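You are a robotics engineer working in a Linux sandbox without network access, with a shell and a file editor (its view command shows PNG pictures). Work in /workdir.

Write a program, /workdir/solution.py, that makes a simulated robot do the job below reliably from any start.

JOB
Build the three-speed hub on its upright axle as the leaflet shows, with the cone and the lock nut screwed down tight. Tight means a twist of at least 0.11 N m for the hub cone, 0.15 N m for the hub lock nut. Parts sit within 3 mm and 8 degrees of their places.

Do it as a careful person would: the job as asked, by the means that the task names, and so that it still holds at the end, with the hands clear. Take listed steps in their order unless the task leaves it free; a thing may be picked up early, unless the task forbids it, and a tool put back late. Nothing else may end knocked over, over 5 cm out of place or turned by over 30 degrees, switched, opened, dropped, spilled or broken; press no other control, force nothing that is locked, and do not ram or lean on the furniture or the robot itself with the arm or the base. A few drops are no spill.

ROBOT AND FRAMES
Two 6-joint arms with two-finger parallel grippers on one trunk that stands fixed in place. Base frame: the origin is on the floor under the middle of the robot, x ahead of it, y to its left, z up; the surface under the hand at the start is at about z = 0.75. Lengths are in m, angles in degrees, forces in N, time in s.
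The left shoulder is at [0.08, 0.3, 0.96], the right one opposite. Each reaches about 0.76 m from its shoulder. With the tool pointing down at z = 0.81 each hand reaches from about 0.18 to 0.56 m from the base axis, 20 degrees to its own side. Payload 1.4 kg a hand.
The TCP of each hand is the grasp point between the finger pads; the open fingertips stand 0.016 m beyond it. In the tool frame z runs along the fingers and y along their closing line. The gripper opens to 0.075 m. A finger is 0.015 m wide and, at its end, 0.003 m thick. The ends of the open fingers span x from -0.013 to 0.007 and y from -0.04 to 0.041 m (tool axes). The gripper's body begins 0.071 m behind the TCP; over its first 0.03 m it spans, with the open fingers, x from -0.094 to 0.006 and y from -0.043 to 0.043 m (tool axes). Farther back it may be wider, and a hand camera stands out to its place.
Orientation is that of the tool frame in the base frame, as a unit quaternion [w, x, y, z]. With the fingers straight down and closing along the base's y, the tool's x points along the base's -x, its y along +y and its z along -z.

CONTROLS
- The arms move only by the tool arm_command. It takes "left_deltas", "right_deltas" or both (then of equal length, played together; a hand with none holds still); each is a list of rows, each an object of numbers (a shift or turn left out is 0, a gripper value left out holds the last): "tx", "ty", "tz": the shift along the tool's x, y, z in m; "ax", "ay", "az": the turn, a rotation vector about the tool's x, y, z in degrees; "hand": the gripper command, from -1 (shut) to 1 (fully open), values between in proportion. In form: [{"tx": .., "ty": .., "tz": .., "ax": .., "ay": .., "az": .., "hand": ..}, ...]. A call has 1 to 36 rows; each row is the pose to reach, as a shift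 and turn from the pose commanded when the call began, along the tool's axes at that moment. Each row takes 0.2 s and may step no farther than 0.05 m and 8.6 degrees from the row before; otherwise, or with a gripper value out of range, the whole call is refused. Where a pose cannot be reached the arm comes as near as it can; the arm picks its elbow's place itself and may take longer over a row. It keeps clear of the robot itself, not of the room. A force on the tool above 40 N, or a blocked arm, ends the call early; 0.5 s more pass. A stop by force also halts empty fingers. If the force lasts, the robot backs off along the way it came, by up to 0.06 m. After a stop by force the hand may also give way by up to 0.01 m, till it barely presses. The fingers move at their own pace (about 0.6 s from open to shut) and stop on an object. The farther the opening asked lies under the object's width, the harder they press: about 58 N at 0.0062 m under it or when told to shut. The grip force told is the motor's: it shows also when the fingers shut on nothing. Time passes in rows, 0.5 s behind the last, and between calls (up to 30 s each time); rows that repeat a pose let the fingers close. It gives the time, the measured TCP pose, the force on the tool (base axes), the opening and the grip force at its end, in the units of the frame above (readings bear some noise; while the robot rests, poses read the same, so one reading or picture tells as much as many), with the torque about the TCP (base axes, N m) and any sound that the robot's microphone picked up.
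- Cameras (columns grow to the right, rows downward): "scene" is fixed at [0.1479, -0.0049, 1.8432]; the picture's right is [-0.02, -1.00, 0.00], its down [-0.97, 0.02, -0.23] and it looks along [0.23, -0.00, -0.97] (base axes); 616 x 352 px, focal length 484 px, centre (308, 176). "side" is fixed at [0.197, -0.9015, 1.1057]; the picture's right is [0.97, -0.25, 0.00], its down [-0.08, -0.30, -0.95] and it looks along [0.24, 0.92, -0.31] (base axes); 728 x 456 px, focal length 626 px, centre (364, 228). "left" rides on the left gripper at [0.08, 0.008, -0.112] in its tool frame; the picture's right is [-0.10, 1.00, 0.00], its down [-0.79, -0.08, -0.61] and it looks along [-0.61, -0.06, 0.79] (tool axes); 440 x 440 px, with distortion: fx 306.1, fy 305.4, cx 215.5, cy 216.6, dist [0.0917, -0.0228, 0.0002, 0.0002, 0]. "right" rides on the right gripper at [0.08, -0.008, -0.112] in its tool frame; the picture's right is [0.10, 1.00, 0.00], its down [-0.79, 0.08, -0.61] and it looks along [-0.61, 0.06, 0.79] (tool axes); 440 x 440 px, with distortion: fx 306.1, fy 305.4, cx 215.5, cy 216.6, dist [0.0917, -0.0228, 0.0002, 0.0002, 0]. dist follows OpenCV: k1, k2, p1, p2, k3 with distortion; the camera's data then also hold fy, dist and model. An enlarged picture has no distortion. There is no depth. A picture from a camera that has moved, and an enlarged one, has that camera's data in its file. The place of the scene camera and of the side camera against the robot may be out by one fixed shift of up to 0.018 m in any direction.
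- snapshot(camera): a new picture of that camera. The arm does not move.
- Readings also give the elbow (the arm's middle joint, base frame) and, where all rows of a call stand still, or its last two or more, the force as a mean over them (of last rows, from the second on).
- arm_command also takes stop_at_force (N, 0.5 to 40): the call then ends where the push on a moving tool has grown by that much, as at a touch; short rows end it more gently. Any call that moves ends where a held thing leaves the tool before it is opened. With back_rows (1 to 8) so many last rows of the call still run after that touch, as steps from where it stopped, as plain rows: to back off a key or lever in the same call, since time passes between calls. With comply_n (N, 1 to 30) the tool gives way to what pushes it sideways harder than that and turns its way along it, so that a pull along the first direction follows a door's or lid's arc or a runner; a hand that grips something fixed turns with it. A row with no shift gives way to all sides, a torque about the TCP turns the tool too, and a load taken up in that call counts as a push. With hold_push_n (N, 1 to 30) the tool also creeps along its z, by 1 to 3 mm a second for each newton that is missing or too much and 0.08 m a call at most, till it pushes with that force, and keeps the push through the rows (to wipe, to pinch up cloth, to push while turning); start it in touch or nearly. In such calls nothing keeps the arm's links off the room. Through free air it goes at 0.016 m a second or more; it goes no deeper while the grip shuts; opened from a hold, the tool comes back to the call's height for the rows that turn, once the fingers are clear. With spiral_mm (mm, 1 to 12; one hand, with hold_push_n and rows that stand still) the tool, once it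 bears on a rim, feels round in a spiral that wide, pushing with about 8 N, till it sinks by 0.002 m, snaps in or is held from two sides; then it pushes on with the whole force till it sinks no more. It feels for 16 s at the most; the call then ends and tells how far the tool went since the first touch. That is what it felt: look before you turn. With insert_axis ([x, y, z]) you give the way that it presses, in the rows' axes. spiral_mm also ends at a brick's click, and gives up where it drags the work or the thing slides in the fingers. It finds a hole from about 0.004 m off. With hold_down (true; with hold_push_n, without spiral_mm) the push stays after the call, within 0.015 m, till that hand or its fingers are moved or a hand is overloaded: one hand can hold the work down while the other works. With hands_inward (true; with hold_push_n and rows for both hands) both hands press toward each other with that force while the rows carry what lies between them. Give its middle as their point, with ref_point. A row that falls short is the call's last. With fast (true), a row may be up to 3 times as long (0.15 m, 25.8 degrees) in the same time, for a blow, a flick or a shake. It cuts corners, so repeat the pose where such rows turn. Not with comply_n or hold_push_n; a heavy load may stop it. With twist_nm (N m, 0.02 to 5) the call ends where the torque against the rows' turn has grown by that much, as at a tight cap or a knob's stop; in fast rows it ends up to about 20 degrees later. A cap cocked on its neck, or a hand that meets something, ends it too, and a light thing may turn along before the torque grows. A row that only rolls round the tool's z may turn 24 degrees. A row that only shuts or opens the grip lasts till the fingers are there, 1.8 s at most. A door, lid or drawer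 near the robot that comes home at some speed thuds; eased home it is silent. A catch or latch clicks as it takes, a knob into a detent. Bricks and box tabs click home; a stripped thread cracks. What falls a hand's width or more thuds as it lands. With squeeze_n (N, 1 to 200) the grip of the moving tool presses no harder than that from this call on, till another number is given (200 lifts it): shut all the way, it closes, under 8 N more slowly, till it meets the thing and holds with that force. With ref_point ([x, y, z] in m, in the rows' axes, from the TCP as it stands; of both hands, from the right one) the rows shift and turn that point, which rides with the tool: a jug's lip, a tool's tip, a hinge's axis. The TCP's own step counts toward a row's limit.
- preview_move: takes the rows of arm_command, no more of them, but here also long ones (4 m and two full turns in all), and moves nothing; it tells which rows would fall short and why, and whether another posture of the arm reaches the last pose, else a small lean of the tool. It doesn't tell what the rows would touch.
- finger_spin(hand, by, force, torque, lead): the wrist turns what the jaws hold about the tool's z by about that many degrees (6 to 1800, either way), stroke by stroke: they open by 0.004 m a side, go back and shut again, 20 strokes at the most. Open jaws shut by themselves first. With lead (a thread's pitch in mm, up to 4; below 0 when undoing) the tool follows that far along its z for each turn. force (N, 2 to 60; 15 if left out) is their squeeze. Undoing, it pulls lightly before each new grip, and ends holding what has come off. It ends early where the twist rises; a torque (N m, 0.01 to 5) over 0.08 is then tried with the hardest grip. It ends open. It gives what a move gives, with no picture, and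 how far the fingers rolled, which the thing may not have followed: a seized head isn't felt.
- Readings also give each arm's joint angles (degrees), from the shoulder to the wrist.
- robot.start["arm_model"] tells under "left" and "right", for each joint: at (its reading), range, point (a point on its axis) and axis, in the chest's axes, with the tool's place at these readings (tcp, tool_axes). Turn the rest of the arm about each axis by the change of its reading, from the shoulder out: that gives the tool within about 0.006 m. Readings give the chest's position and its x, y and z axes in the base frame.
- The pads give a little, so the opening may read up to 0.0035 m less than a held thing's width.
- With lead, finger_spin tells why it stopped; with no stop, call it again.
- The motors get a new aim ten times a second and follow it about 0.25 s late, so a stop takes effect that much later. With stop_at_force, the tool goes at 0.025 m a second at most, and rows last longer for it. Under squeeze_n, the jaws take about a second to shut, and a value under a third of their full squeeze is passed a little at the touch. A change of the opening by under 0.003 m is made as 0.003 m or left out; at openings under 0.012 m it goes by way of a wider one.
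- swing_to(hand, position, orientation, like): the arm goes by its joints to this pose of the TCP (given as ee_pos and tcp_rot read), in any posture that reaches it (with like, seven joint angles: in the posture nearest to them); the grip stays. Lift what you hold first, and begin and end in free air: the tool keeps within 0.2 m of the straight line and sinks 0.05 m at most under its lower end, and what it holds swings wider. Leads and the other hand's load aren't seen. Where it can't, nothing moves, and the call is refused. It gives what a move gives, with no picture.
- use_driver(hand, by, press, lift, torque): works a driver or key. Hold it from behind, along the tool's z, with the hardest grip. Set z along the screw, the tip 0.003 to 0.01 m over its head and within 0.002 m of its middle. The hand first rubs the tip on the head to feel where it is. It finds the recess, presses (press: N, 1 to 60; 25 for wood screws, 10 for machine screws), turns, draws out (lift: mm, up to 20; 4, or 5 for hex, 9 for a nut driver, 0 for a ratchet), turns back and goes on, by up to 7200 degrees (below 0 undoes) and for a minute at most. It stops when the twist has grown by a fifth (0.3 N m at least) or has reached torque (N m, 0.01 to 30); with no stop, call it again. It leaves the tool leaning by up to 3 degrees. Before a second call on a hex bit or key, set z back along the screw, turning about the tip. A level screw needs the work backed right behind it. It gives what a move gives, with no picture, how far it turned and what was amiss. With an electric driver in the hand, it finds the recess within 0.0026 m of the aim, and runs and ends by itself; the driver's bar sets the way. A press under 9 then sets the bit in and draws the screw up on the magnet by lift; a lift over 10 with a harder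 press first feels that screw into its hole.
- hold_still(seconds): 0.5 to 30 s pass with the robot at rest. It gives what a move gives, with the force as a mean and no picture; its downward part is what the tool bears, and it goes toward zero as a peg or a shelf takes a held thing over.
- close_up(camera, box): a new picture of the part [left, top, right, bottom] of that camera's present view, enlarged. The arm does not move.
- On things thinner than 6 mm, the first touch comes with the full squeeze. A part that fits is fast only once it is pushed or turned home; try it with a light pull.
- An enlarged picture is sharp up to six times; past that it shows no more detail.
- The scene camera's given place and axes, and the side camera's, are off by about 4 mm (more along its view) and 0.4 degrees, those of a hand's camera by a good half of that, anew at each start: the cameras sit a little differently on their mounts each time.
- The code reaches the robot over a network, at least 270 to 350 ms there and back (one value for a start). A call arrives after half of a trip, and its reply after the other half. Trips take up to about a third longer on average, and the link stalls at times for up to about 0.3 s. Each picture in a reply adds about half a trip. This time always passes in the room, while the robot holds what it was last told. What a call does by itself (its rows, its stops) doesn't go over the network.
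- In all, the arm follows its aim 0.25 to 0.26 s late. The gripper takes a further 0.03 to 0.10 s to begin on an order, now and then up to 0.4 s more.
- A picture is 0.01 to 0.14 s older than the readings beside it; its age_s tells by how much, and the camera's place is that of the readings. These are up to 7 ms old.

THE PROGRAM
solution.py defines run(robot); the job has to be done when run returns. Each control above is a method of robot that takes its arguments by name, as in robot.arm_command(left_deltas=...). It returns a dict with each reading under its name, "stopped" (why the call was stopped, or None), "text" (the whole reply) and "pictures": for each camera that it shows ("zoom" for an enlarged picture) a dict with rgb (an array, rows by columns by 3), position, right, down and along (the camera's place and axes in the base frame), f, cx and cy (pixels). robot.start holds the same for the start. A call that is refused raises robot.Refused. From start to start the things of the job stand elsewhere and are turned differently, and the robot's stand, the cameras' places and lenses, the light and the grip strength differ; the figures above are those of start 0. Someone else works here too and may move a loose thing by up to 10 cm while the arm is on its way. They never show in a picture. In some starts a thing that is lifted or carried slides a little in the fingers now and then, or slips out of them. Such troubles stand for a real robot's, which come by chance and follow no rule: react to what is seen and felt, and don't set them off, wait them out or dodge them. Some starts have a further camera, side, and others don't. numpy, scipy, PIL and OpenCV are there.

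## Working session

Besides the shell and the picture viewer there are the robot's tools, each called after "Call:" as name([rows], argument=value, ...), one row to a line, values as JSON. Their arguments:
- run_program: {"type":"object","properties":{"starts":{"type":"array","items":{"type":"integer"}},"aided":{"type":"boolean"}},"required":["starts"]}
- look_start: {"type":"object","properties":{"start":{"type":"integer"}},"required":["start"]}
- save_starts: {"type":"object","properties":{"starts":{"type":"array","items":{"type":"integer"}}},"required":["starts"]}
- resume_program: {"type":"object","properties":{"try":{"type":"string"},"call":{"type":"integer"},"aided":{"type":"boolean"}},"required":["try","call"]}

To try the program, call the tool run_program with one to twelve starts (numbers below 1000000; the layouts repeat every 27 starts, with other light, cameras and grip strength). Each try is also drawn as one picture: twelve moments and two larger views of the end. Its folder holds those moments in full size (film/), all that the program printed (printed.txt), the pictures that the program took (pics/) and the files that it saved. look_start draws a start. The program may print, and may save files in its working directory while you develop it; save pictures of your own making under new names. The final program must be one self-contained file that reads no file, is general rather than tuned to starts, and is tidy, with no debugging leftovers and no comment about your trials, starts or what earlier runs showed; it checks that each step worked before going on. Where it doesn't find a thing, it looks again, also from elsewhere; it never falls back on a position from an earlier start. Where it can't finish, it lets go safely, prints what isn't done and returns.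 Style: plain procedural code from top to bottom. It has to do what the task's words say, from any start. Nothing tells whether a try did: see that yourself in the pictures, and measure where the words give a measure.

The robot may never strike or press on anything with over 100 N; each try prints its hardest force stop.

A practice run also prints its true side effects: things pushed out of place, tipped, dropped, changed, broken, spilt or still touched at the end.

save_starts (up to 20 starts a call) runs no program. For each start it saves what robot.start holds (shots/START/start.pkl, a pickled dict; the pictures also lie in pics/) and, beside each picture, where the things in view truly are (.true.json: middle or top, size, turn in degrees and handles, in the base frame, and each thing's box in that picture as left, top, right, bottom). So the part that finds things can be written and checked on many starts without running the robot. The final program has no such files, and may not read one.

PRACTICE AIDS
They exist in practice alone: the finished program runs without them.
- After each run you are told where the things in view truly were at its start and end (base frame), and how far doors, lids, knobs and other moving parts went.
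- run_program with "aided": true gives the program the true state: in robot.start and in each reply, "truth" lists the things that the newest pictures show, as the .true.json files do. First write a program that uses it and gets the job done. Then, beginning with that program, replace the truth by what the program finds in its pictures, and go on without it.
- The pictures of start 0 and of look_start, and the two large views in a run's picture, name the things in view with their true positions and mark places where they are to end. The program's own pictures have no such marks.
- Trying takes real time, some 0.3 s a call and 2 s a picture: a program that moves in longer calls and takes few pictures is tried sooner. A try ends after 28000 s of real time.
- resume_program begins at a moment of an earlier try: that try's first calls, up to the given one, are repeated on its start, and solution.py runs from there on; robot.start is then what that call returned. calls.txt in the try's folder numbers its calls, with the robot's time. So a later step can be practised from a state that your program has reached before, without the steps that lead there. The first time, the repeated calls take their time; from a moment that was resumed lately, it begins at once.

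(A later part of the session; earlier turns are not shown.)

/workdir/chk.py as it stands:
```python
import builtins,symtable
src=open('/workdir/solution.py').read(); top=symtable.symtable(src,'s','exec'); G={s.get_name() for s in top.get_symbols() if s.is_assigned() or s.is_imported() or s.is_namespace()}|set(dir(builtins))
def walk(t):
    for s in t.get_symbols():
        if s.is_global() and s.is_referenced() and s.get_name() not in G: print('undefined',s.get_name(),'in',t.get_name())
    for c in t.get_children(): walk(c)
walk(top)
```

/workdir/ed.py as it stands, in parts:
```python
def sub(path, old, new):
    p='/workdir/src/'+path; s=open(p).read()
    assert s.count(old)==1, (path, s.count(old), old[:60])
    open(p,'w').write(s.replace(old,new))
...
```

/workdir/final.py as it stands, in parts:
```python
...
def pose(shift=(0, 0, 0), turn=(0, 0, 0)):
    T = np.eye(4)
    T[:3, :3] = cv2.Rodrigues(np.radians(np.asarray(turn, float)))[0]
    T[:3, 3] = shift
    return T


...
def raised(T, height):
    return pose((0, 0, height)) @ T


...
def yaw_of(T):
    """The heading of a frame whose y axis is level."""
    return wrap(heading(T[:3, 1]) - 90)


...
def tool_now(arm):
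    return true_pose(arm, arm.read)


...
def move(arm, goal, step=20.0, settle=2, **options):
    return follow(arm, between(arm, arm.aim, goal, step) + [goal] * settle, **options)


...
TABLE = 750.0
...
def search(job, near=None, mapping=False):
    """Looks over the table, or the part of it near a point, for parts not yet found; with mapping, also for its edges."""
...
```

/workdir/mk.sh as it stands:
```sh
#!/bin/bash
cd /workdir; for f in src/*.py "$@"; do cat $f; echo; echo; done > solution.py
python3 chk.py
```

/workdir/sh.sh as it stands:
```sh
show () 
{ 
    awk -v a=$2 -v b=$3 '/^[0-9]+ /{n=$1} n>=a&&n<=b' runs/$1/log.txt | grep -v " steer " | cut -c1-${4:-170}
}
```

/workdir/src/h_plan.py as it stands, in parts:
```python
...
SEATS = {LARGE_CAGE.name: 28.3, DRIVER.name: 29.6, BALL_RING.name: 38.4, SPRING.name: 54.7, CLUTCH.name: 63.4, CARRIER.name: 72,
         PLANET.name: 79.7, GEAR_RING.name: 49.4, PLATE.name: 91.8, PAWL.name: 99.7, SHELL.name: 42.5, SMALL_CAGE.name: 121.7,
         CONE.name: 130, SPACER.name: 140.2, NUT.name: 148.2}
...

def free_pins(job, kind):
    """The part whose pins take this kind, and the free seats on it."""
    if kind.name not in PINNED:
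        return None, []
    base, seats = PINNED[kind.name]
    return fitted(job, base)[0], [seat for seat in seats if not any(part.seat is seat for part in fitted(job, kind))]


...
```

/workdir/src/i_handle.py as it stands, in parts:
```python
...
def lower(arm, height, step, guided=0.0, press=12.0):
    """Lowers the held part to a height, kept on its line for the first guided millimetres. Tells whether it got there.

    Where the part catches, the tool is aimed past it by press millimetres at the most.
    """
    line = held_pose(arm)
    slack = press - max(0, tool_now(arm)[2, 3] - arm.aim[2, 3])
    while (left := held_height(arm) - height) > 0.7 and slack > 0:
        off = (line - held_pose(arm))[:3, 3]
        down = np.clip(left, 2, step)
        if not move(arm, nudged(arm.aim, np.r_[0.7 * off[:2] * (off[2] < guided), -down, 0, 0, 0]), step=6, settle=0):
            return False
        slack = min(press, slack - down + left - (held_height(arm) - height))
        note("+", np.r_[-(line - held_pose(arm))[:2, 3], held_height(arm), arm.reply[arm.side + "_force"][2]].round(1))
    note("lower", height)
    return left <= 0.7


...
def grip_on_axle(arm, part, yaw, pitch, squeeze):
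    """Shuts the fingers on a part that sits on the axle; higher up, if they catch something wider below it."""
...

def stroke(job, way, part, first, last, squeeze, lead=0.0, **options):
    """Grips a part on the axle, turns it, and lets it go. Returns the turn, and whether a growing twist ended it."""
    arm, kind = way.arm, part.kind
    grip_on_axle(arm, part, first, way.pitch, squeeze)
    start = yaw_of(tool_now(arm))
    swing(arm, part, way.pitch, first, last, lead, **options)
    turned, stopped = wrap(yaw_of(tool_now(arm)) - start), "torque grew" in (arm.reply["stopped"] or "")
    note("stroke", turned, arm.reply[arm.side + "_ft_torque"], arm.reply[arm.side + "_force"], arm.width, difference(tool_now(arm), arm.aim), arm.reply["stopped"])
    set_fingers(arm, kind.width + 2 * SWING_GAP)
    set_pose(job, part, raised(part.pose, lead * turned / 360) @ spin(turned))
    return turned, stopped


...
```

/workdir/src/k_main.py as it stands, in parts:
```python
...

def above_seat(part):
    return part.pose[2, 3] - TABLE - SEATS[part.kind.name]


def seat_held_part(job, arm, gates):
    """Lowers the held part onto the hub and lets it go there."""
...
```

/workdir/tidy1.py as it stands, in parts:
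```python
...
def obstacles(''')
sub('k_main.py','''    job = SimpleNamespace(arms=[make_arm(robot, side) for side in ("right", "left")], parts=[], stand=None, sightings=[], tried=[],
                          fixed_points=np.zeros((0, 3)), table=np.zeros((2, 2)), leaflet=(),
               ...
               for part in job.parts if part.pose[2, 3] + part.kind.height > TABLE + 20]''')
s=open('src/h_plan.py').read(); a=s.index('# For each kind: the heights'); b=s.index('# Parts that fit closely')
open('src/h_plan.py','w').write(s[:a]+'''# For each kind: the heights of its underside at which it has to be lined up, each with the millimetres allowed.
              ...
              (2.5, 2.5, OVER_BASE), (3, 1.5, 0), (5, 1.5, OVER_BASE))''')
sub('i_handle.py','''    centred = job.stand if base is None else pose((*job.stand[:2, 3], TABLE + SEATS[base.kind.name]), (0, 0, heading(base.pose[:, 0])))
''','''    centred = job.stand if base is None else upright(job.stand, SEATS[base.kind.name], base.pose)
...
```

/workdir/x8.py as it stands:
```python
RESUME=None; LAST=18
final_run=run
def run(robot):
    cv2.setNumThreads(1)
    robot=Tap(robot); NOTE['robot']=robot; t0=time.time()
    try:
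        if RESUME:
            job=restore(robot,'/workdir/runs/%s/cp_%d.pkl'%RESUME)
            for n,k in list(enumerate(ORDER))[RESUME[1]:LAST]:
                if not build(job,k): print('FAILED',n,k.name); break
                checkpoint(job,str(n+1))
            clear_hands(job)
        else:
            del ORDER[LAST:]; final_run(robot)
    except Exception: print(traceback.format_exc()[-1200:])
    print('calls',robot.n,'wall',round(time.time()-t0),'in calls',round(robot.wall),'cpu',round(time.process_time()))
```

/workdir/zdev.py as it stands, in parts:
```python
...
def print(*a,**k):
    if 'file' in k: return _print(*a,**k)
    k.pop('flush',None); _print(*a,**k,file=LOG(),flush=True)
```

View /workdir/m.png

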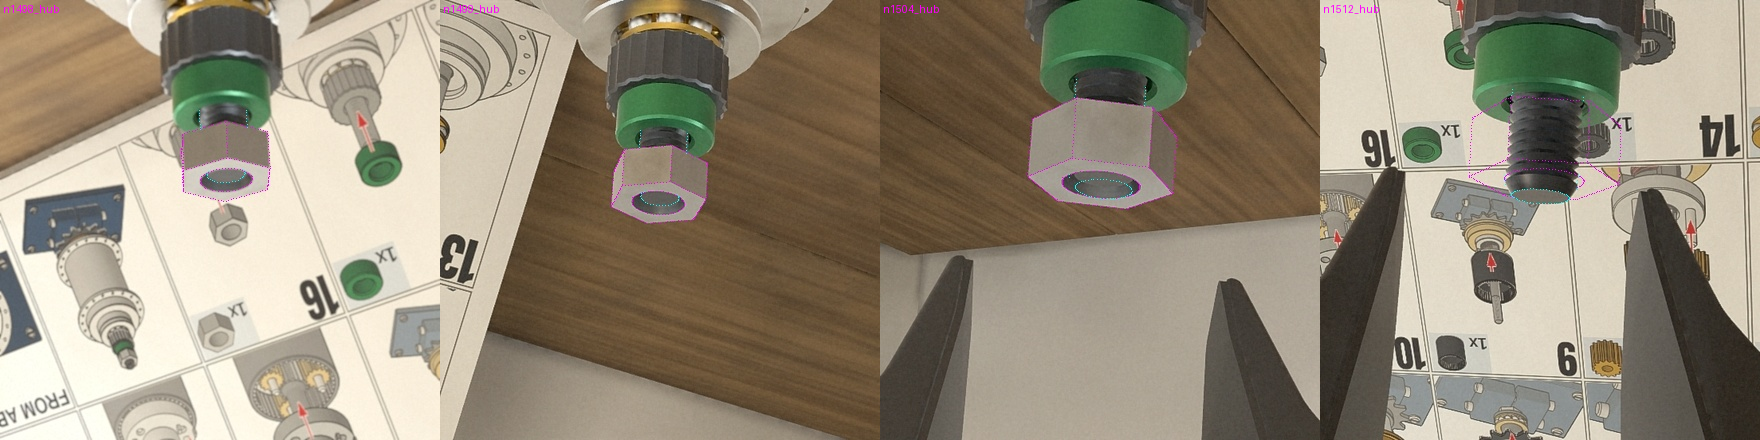

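```bash
cd /workdir; cat > t80.py <<'EOF'
import glob,re,numpy as np
Z=[];first=[]
for f in sorted(glob.glob('runs/04[02]_*/log.txt')+glob.glob('runs/035_*/log.txt')):
    L=open(f).read().split('\n'); k=0; hs=[]
    for i,l in enumerate(L):
        if ' swing ' in l: k=1; hs=[]; name=None
        m=re.search(r'stroke (\S+) \[.*?\] \[.*?\] \S+ \[(.*?)\] (.*)',l)
        if m and k:
            d=[float(v) for v in m[2].split()]
            if m[3]=='None': Z.append(d[2])
            if k<=3:
                h=re.search(r'hub (hub cone|lock nut) \[(.*?)\]',' '.join(L[i+1:i+3]))
                if h: hs.append((round(float(m[1])),d[2],float(h[2].split()[2]))); name=h[1]
            if k==3 and name=='lock nut': print(f[5:17],hs)
            k+=1
        if 'CHECKPOINT' in l: k=0
print(np.percentile(Z,[0,1,5,25,50,75,95,99,100]))
EOF
python3 t80.py; . ./sh.sh; show 042_start306 160 190 150 | grep WAY; sed -n '212,219p' runs/042_start306/calls.txt; grep -h "lower 29\|lower 3[0-9]" runs/042*/log.txt | grep -v "lower 38.4" | awk '{print $4, $(NF-1), $NF}' | tr '\n' ';' | cut -c1-1500
```

```text
035_start108 [(-105, 1.25, 153.66), (-120, 1.32, 153.32), (-120, 0.48, 153.06)]
035_start111 [(-105, 0.19, 153.72), (-120, 0.51, 153.37), (-121, -0.06, 153.08)]
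035_start116 [(-115, 1.39, 153.63), (-120, 2.03, 153.28), (-120, 1.96, 153.05)]
035_start120 [(-139, -1.54, 153.67), (-120, 1.44, 153.34), (-120, 1.16, 153.14)]
035_start125 [(-115, 1.12, 153.71), (-120, 2.26, 153.38), (-120, 1.16, 153.07)]
035_start128 [(-114, 2.39, 153.72), (-120, -0.21, 153.41), (-120, 0.92, 153.15)]
035_start131 [(-134, -1.05, 153.72), (-120, 1.61, 153.41), (-120, 2.39, 153.2)]
035_start133 [(-99, 1.24, 153.23), (-60, 0.82, 153.6), (-59, 0.8, 153.43)]
035_start134 [(-124, 0.32, 153.64), (-120, 0.54, 153.33), (-120, -0.4, 153.05)]
040_start136 [(-114, 1.62, 153.65), (-120, 1.36, 153.34), (-120, 1.58, 153.0)]
040_start139 [(-95, -2.93, 153.73), (-120, 0.32, 153.35), (-120, -0.81, 153.07)]
040_start141 [(-140, 2.04, 153.63), (-120, -1.22, 153.29), (-120, 1.61, 153.01)]
040_start144 [(-138, 0.55, 153.62), (-120, 0.65, 153.33), (-120, 1.29, 153.09)]
040_start146 [(-115, 1.45, 153.76), (-119, 1.1, 153.37), (-120, -3.36, 153.14)]
040_start148 [(-110, 1.61, 153.71), (-120, 1.94, 153.36), (-120, 1.08, 153.08)]
040_start149 [(-75, -1.34, 153.82), (-120, 1.1, 153.57), (-120, 0.8, 153.26)]
040_start150 [(-129, 1.38, 153.6), (-121, 1.96, 153.26), (-120, 0.89, 152.98)]
040_start151 [(-80, -3.76, 153.75), (-120, 2.14, 153.49), (-120, 1.58, 153.19)]
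040_start157 [(-115, 1.82, 153.67), (-120, -0.75, 153.32), (-120, 0.3, 153.03)]
042_start300 [(-105, 0.26, 153.79), (-120, 0.75, 153.49), (-120, 0.73, 153.24)]
042_start301 [(-95, -1.45, 153.75), (-121, -1.7, 153.51), (-120, -0.45, 153.22)]
042_start302 [(-134, -0.14, 153.74), (-120, 1.51, 153.43), (-120, 2.18, 153.12)]
042_start303 [(-140, 1.04, 153.61), (-120, 1.26, 153.25), (-120, -0.09, 152.98)]
042_start304 [(-95, -2.56, 153.73), (-120, 2.22, 153.43), (-120, 0.59, 153.08)]
042_start305 [(-115, 2.08, 153.65), (-120, 1.43, 153.34), (-120, 1.06, 153.11)]
042_start306 [(-139, 0.34, 153.58), (-121, 1.81, 153.26), (-120, 0.65, 152.9)]
042_start307 [(-114, -0.73, 153.72), (-120, 1.32, 153.46), (-120, 0.75, 153.18)]
042_start315 [(-144, 1.43, 153.63), (-121, 0.75, 153.36), (-120, 1.38, 153.14)]
042_start319 [(-115, 2.19, 153.64), (-120, 1.7, 153.33), (-120, 1.3, 153.08)]
042_start321 [(-124, 0.47, 153.64), (-121, -0.12, 153.38), (-120, -1.45, 153.08)]
[-4.9   -3.234 -1.48  -0.02   0.83   1.45   2.25   2.842  4.22 ]
174 252 WAY sprocket driver left 45 340 4.0 -19.9 1.82
212 308.5 s arm_command
213 309.7 s arm_command
214 311.0 s arm_command
215 312.2 s arm_command
216 313.6 s arm_command
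217 315.0 s arm_command
218 316.4 s arm_command
219 317.5 s swing_to
39.67 39.2 1.4];
```

```bash
cd /workdir; for d in runs/042_*; do awk '/CHECKPOINT 1 /{f=1} /CHECKPOINT 2 /{f=0} f&&/WAY/{w=$6" "$7" "$10} f&&/ lower /{l=$0} END{print w, "|", l}' $d/log.txt | cut -c1-190; done; grep -l "passed its limit" runs/0[34]*/log.txt | xargs grep -H "passed its limit" | cut -c1-120; python3 -c "
import json,glob
print(glob.glob('runs/042_start306/pics/*21[0-9]*')[:10])"
```

```text
left 45 -17.6 | 193 287 lower 39.67 [-0. -0.4 78.5 0.2] [0.9 0.5 67.5 -0.4] [1. 0.2 57.6 0.9] [1.3 0.2 48.1 0.5] [0.6 0.1 39.2 1.4]
left 45 -8.87 | 211 317 lower 46.14 [-0.8 0. 55.6 4.4] [-0.7 -0. 41.1 2.8]
left 45 -15.44 | 191 268 lower 42.54 [-0.9 0.3 76.9 0.8] [-0.1 0.4 67.1 0.8] [-0.4 0.6 57.1 1.3] [-0.4 0.4 47. 0.9] [-0.1 0.7 41.4 0.6]
left 45 -18.78 | 219 335 lower 42.79 [1.3 1. 47.6 1.4] [0.8 0.6 42.6 0.]
left 45 -8.94 | 199 276 lower 43.98 [-0.1 -0.2 57.2 7.9] [-0.3 -0.3 40.4 2.2]
left 40 -22.3 | 203 289 lower 48.72 [0.1 0.9 77.2 0.4] [0.8 2. 72.2 1.4] [0.3 1.8 56.8 -1.2] [0.2 1.4 49.3 0.2]
left 45 -19.9 | 211 307 lower 87.3 [-0.4 1.3 91.6 0.3] [-0.2 0.5 88.2 0.3] [0.2 -0.1 86.9 0.5]
left 45 -18.71 | 211 325 lower 43.71 [-0.2 -0.5 76.2 -0.1] [0.1 -0.3 65.8 2.6] [-0.1 -0.4 56.2 2.8] [0.4 -0.4 46. 0.9] [0.8 0.1 44.7 1.2] [0.1 -0.5 42.7 -0.8]
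left 45 -14.1 | 373 569 lower 41.91 [0. 0.8 77.7 0.6] [1. 0.4 66.9 0.2] [1.1 0.4 56.4 0.] [0.7 0.6 47.6 0.2] [1.2 2.2 41.3 2.5]
left 45 -23.32 | 259 368 lower 44.19 [-0.2 0.7 76.1 -0.7] [0.6 0. 74.1 3.8] [0.5 0.9 57.7 1.7] [0.2 0.4 48.4 0.5] [0.6 0.9 45.2 0.2] [0.5 0.8 41.7 -0.2]
left 45 -20.14 | 230 340 lower 40.31 [0.3 -0.9 77.3 0.3] [-0.2 0. 68. 0.4] [0.1 -0.1 56.9 -0.1] [-0.1 0.1 47.5 0.3] [0.9 1.6 40. -1.9]
left 45 -22.82 | 262 416 lower 40.28 [-0.6 -0.1 77.3 1.2] [0.5 0.1 67.7 0.] [0.2 0.2 57.8 0.4] [0.2 0. 46.7 -0.5] [0.1 -0.8 40.5 1.4]
runs/030_start18/log.txt:   [call 214 arm_command] stopped=stopped in row 2 (left hand): the force on the tool passed it
runs/042_start306/log.txt:   [call 216 arm_command] stopped=stopped in row 2 (left hand): the force on the tool passed i
['runs/042_start306/pics/1217_zoom.json', 'runs/042_start306/pics/1212_zoom.json', 'runs/042_start306/pics/1212_zoom.png', 'runs/042_start306/pics/1216_zoom.json', 'runs/042_start306/pics/214_zoom.json', 'runs/042_start306/pics/218_zoom.json', 'runs/042_start306/pics/214_zoom.png', 'runs/042_start306/pics/218_zoom.png', 'runs/042_start306/pics/1217_zoom.png', 'runs/042_start306/pics/1213_zoom.png']
```

```bash
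cd /workdir; cat > e6.py <<'EOF'
from ed import *
sub('i_handle.py','''    grip_on_axle(arm, part, first, way.pitch, squeeze)
    start = yaw_of(tool_now(arm))
''','''    grip_on_axle(arm, part, first, way.pitch, squeeze)
    if lead and above_seat(part) > 5:
        bear_down(arm, 5)
    start = yaw_of(tool_now(arm))
''')
sub('i_handle.py','def stroke(','''def bear_down(arm, depth):
    """Aims the tool below its place, so that a part that has not yet taken its thread is not lifted off while it is turned."""
    move(arm, raised(arm.aim, min(0, tool_now(arm)[2, 3] - depth - arm.aim[2, 3])), settle=0)


def stroke(''')
sub('i_handle.py','down = np.clip(left, 2, step)','down = np.clip(left, 2, step if left > 15 else min(step, 5))')
sub('k_main.py','''def above_seat(part):
    return part.pose[2, 3] - TABLE - SEATS[part.kind.name]


''','')
sub('h_plan.py','def free_pins(','''def above_seat(part):
    return part.pose[2, 3] - TABLE - SEATS[part.kind.name]


def free_pins(''')
EOF
python3 e6.py; grep CHECKPOINT runs/042_start322/log.txt | tail -3; sed "s/^RESUME=None; LAST=18/RESUME=('042_start322',17); LAST=18/" x8.py > x9.py; ./mk.sh zdev.py x9.py; . ./sh.sh; show 042_start322 1300 1345 170 | grep -A3 "swing"
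```

```text
CHECKPOINT 15 call 1192 t 1864.3
CHECKPOINT 16 call 1365 t 2203.4
CHECKPOINT 17 call 1420 t 2287.8
```

Call:
resume_program(try="042_start322", call=1420)

```text
start 322: the program ran to its end; ended at 2933 s after 360 calls; force stops 0; side effects: none; picture: runs/043_start322/film.png
truly, at the start (base frame, m): large hub ball cage middle [0.359, -0.037, 0.753], turned -5.0 degrees; sprocket driver middle [0.663, 0.341, 0.762], turned 62.0 degrees; brass ball ring middle [0.464, 0.321, 0.756], turned 3.0 degrees; red clutch spring middle [0.36, 0.224, 0.754], turned 28.0 degrees; sliding clutch middle [0.491, -0.063, 0.754], turned -88.0 degrees; planet carrier middle [0.493, 0.097, 0.764], turned 178.0 degrees; toothed gear ring middle [0.511, -0.173, 0.771], turned 29.0 degrees; pawl plate middle [0.619, -0.008, 0.759], turned 54.0 degrees; hub shell middle [0.504, -0.336, 0.792], turned -54.0 degrees; small hub ball cage middle [0.576, -0.198, 0.753], turned 159.0 degrees; green axle spacer middle [0.487, 0.022, 0.754], turned 75.0 degrees; planet gear middle [0.694, 0.121, 0.756], turned -159.0 degrees; planet gear middle [0.361, 0.052, 0.756], turned -135.0 degrees; planet gear middle [0.388, 0.018, 0.756], turned -67.0 degrees; blue pawl middle [0.391, -0.201, 0.755], turned 90.0 degrees; blue pawl middle [0.397, -0.228, 0.755], turned 106.0 degrees
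truly, at the end (base frame, m): large hub ball cage middle [0.545, -0.005, 0.782], turned -24.0 degrees; sprocket driver middle [0.545, -0.005, 0.793], turned 28.0 degrees; brass ball ring middle [0.545, -0.005, 0.795], turned -20.0 degrees; red clutch spring middle [0.546, -0.005, 0.81], turned 14.0 degrees; planet carrier middle [0.545, -0.005, 0.836], turned 73.0 degrees; toothed gear ring middle [0.546, -0.005, 0.822], turned 49.0 degrees; pawl plate middle [0.546, -0.005, 0.851], turned -166.0 degrees; hub shell middle [0.545, -0.005, 0.835], turned -13.0 degrees; small hub ball cage middle [0.545, -0.005, 0.876], turned 171.0 degrees; green axle spacer middle [0.544, -0.005, 0.895], turned 59.0 degrees; planet gear middle [0.549, -0.019, 0.837], turned -52.0 degrees; planet gear middle [0.556, 0.005, 0.837], turned 120.0 degrees; planet gear middle [0.532, 0.0, 0.837], turned -126.0 degrees; blue pawl middle [0.532, -0.014, 0.855], turned -165.0 degrees; blue pawl middle [0.559, 0.004, 0.855], turned 15.0 degrees; hub cone middle [0.545, -0.005, 0.886], turned -100.0 degrees
```

```bash
cd /workdir; . ./sh.sh; show 043_start322 1480 1545 190; tail -12 runs/043_start322/log.txt | cut -c1-200
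```

```text
1482 2386 hub lock nut [-0.01 0.01 153.53 0.15 -39.84] [-0.38 1.2 -0.57] [0.86 0.33]
1488 2395 grip 16.1 27.6 [0.0, -0.03, -0.01]
1490 2400 stroke -99.07 [0.02, 0.04, 0.09] [-5.7, -7.2, -0.1] 16.1 [0.18 0.3 3.79 0.4 -0.39 0.51] None
1492 2402 hub lock nut [0.11 0.07 153.22 0.06 -138.9] [-0.3 0.83 -0.32] [0.82 0.37]
1496 2410 grip 16.1 27.7 [-0.04, 0.02, 0.0]
1498 2414 stroke -60.3 [0.09, 0.04, 0.16] [-10.0, -8.7, -0.3] 16.1 [0.06 0.05 3.87 0.16 -0.5 0.42] None
1500 2416 hub lock nut [0.09 -0. 153.23 0.07 160.64] [-0.37 0.92 -0.15] [0.82 0.32]
1503 2423 grip 16.0 27.8 [0.06, -0.06, -0.01]
1505 2427 stroke -60.02 [-0.02, 0.05, 0.11] [3.0, 2.3, 1.4] 16.0 [1.81 -0.15 4.97 0.53 -0.93 0.24] None
1507 2428 hub lock nut [-0.02 0.06 153.45 0.11 100.82] [-0. 0.62 0.09] [0.84 0.53]
1510 2435 grip 16.1 28.6 [-0.03, 0.0, -0.01]
1512 2440 stroke -60.02 [0.06, 0.07, 0.12] [-4.0, -4.4, -0.3] 16.1 [0.2 0.48 4.88 0.23 -0.37 0.32] None
1514 2441 hub lock nut [0.1 0.03 153.29 0.13 40.75] [-0.24 0.74 0.26] [0.85 0.62]
1518 2449 grip 16.0 28.2 [-0.05, 0.02, -0.04]
1520 2454 stroke -60.17 [0.0, 0.1, 0.12] [1.0, 1.4, 2.0] 16.0 [0.93 -0.15 4.85 0.3 -0.79 0.25] None
1522 2455 hub lock nut [0.12 -0.04 153.17 0.05 -18.92] [-0.33 0.49 0.07] [0.8 0.61]
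1526 2463 grip 16.1 27.3 [-0.07, 0.0, -0.02]
1527 2467 stroke -60.4 [0.04, -0.07, 0.18] [-8.4, -9.7, -0.6] 16.1 [0.19 -0.23 -1.64 0.51 -0.31 0.29] None
1529 2468 hub lock nut [0.12 0.06 153. 0.03 -79.39] [0.24 0.68 -0.2] [0.85 0.65]
1534 2477 grip 16.0 28.0 [-0.12, 0.06, -0.04]
1535 2481 stroke -59.56 [0.04, 0.06, 0.14] [-10.2, -10.7, -0.5] 16.0 [1.58 -0.07 2.78 0.35 -0.64 0.51] None
1537 2482 hub lock nut [0.14 -0.07 152.88 0.07 -139.2] [0.2 0.19 0.14] [0.85 0.71]
1540 2489 grip 16.0 27.5 [-0.07, 0.01, 0.0]
1541 2493 stroke -60.04 [0.08, -0.08, 0.15] [-10.0, -9.7, -0.5] 16.0 [0.98 -0.6 -1.34 0.5 -0.04 0.15] None
1543 2494 hub lock nut [0.08 -0.14 152.77 0.12 160.32] [0.1 0.18 0.03] [0.85 0.59]
1759 2899 steer [1.8 -1.7 -1.9] [-0.3 0.4 -0.1] [-0.3 0.4 -0.1 -0. 0.3 -0.1]
1760 2901 grip 16.1 27.4 [-0.06, -0.05, 0.0]
   [call 1761 arm_command] stopped=stopped in row 3 (right hand): the torque grew by the amount asked; the commanded pose is now the measured one []
1761 2902 stroke -3.1 [0.07, -0.09, -0.15] [-9.7, -2.9, -3.7] 16.2 [0. 0. 0. 0. 0. 0.] stopped in row 3 (right hand): the torque grew by the amount asked; the commanded pose is now the measured one
1763 2904 hub lock nut [-0.01 0.17 148.26 0.22 -46.73] [0.51 -0.6 -0.54] [0.7 0.68]
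1765 2907 adrift right True [-1.26 0.14 -6.27 -0.1 0.63 0.56]
1771 2918 anchor right stand 0.75 [-0.82 0.76 -0.19 -0.05 0.09 0.04]
1774 2922 anchor left stand 0.73 [-1.09 -0.36 -0.33 0. -0.02 -0.1]
1775 2922 hub lock nut [0.05 -0.03 148.26 0.23 -46.65] [-0.26 0.04 -0.38] [0.78 0.62]
1776 2922 hub lock nut [-0.18 -0.07 148.33 0.53 -47.07] [0. 0.25 -0.17] [0.8 0.69]
CHECKPOINT 18 call 1776 t 2922.3
calls 1780 wall 441 in calls 417 cpu 26
```

```bash
cd /workdir; ./mk.sh zdev.py x8.py; python3 fin.py
```

```text
2340 lines; longest 130 False
```

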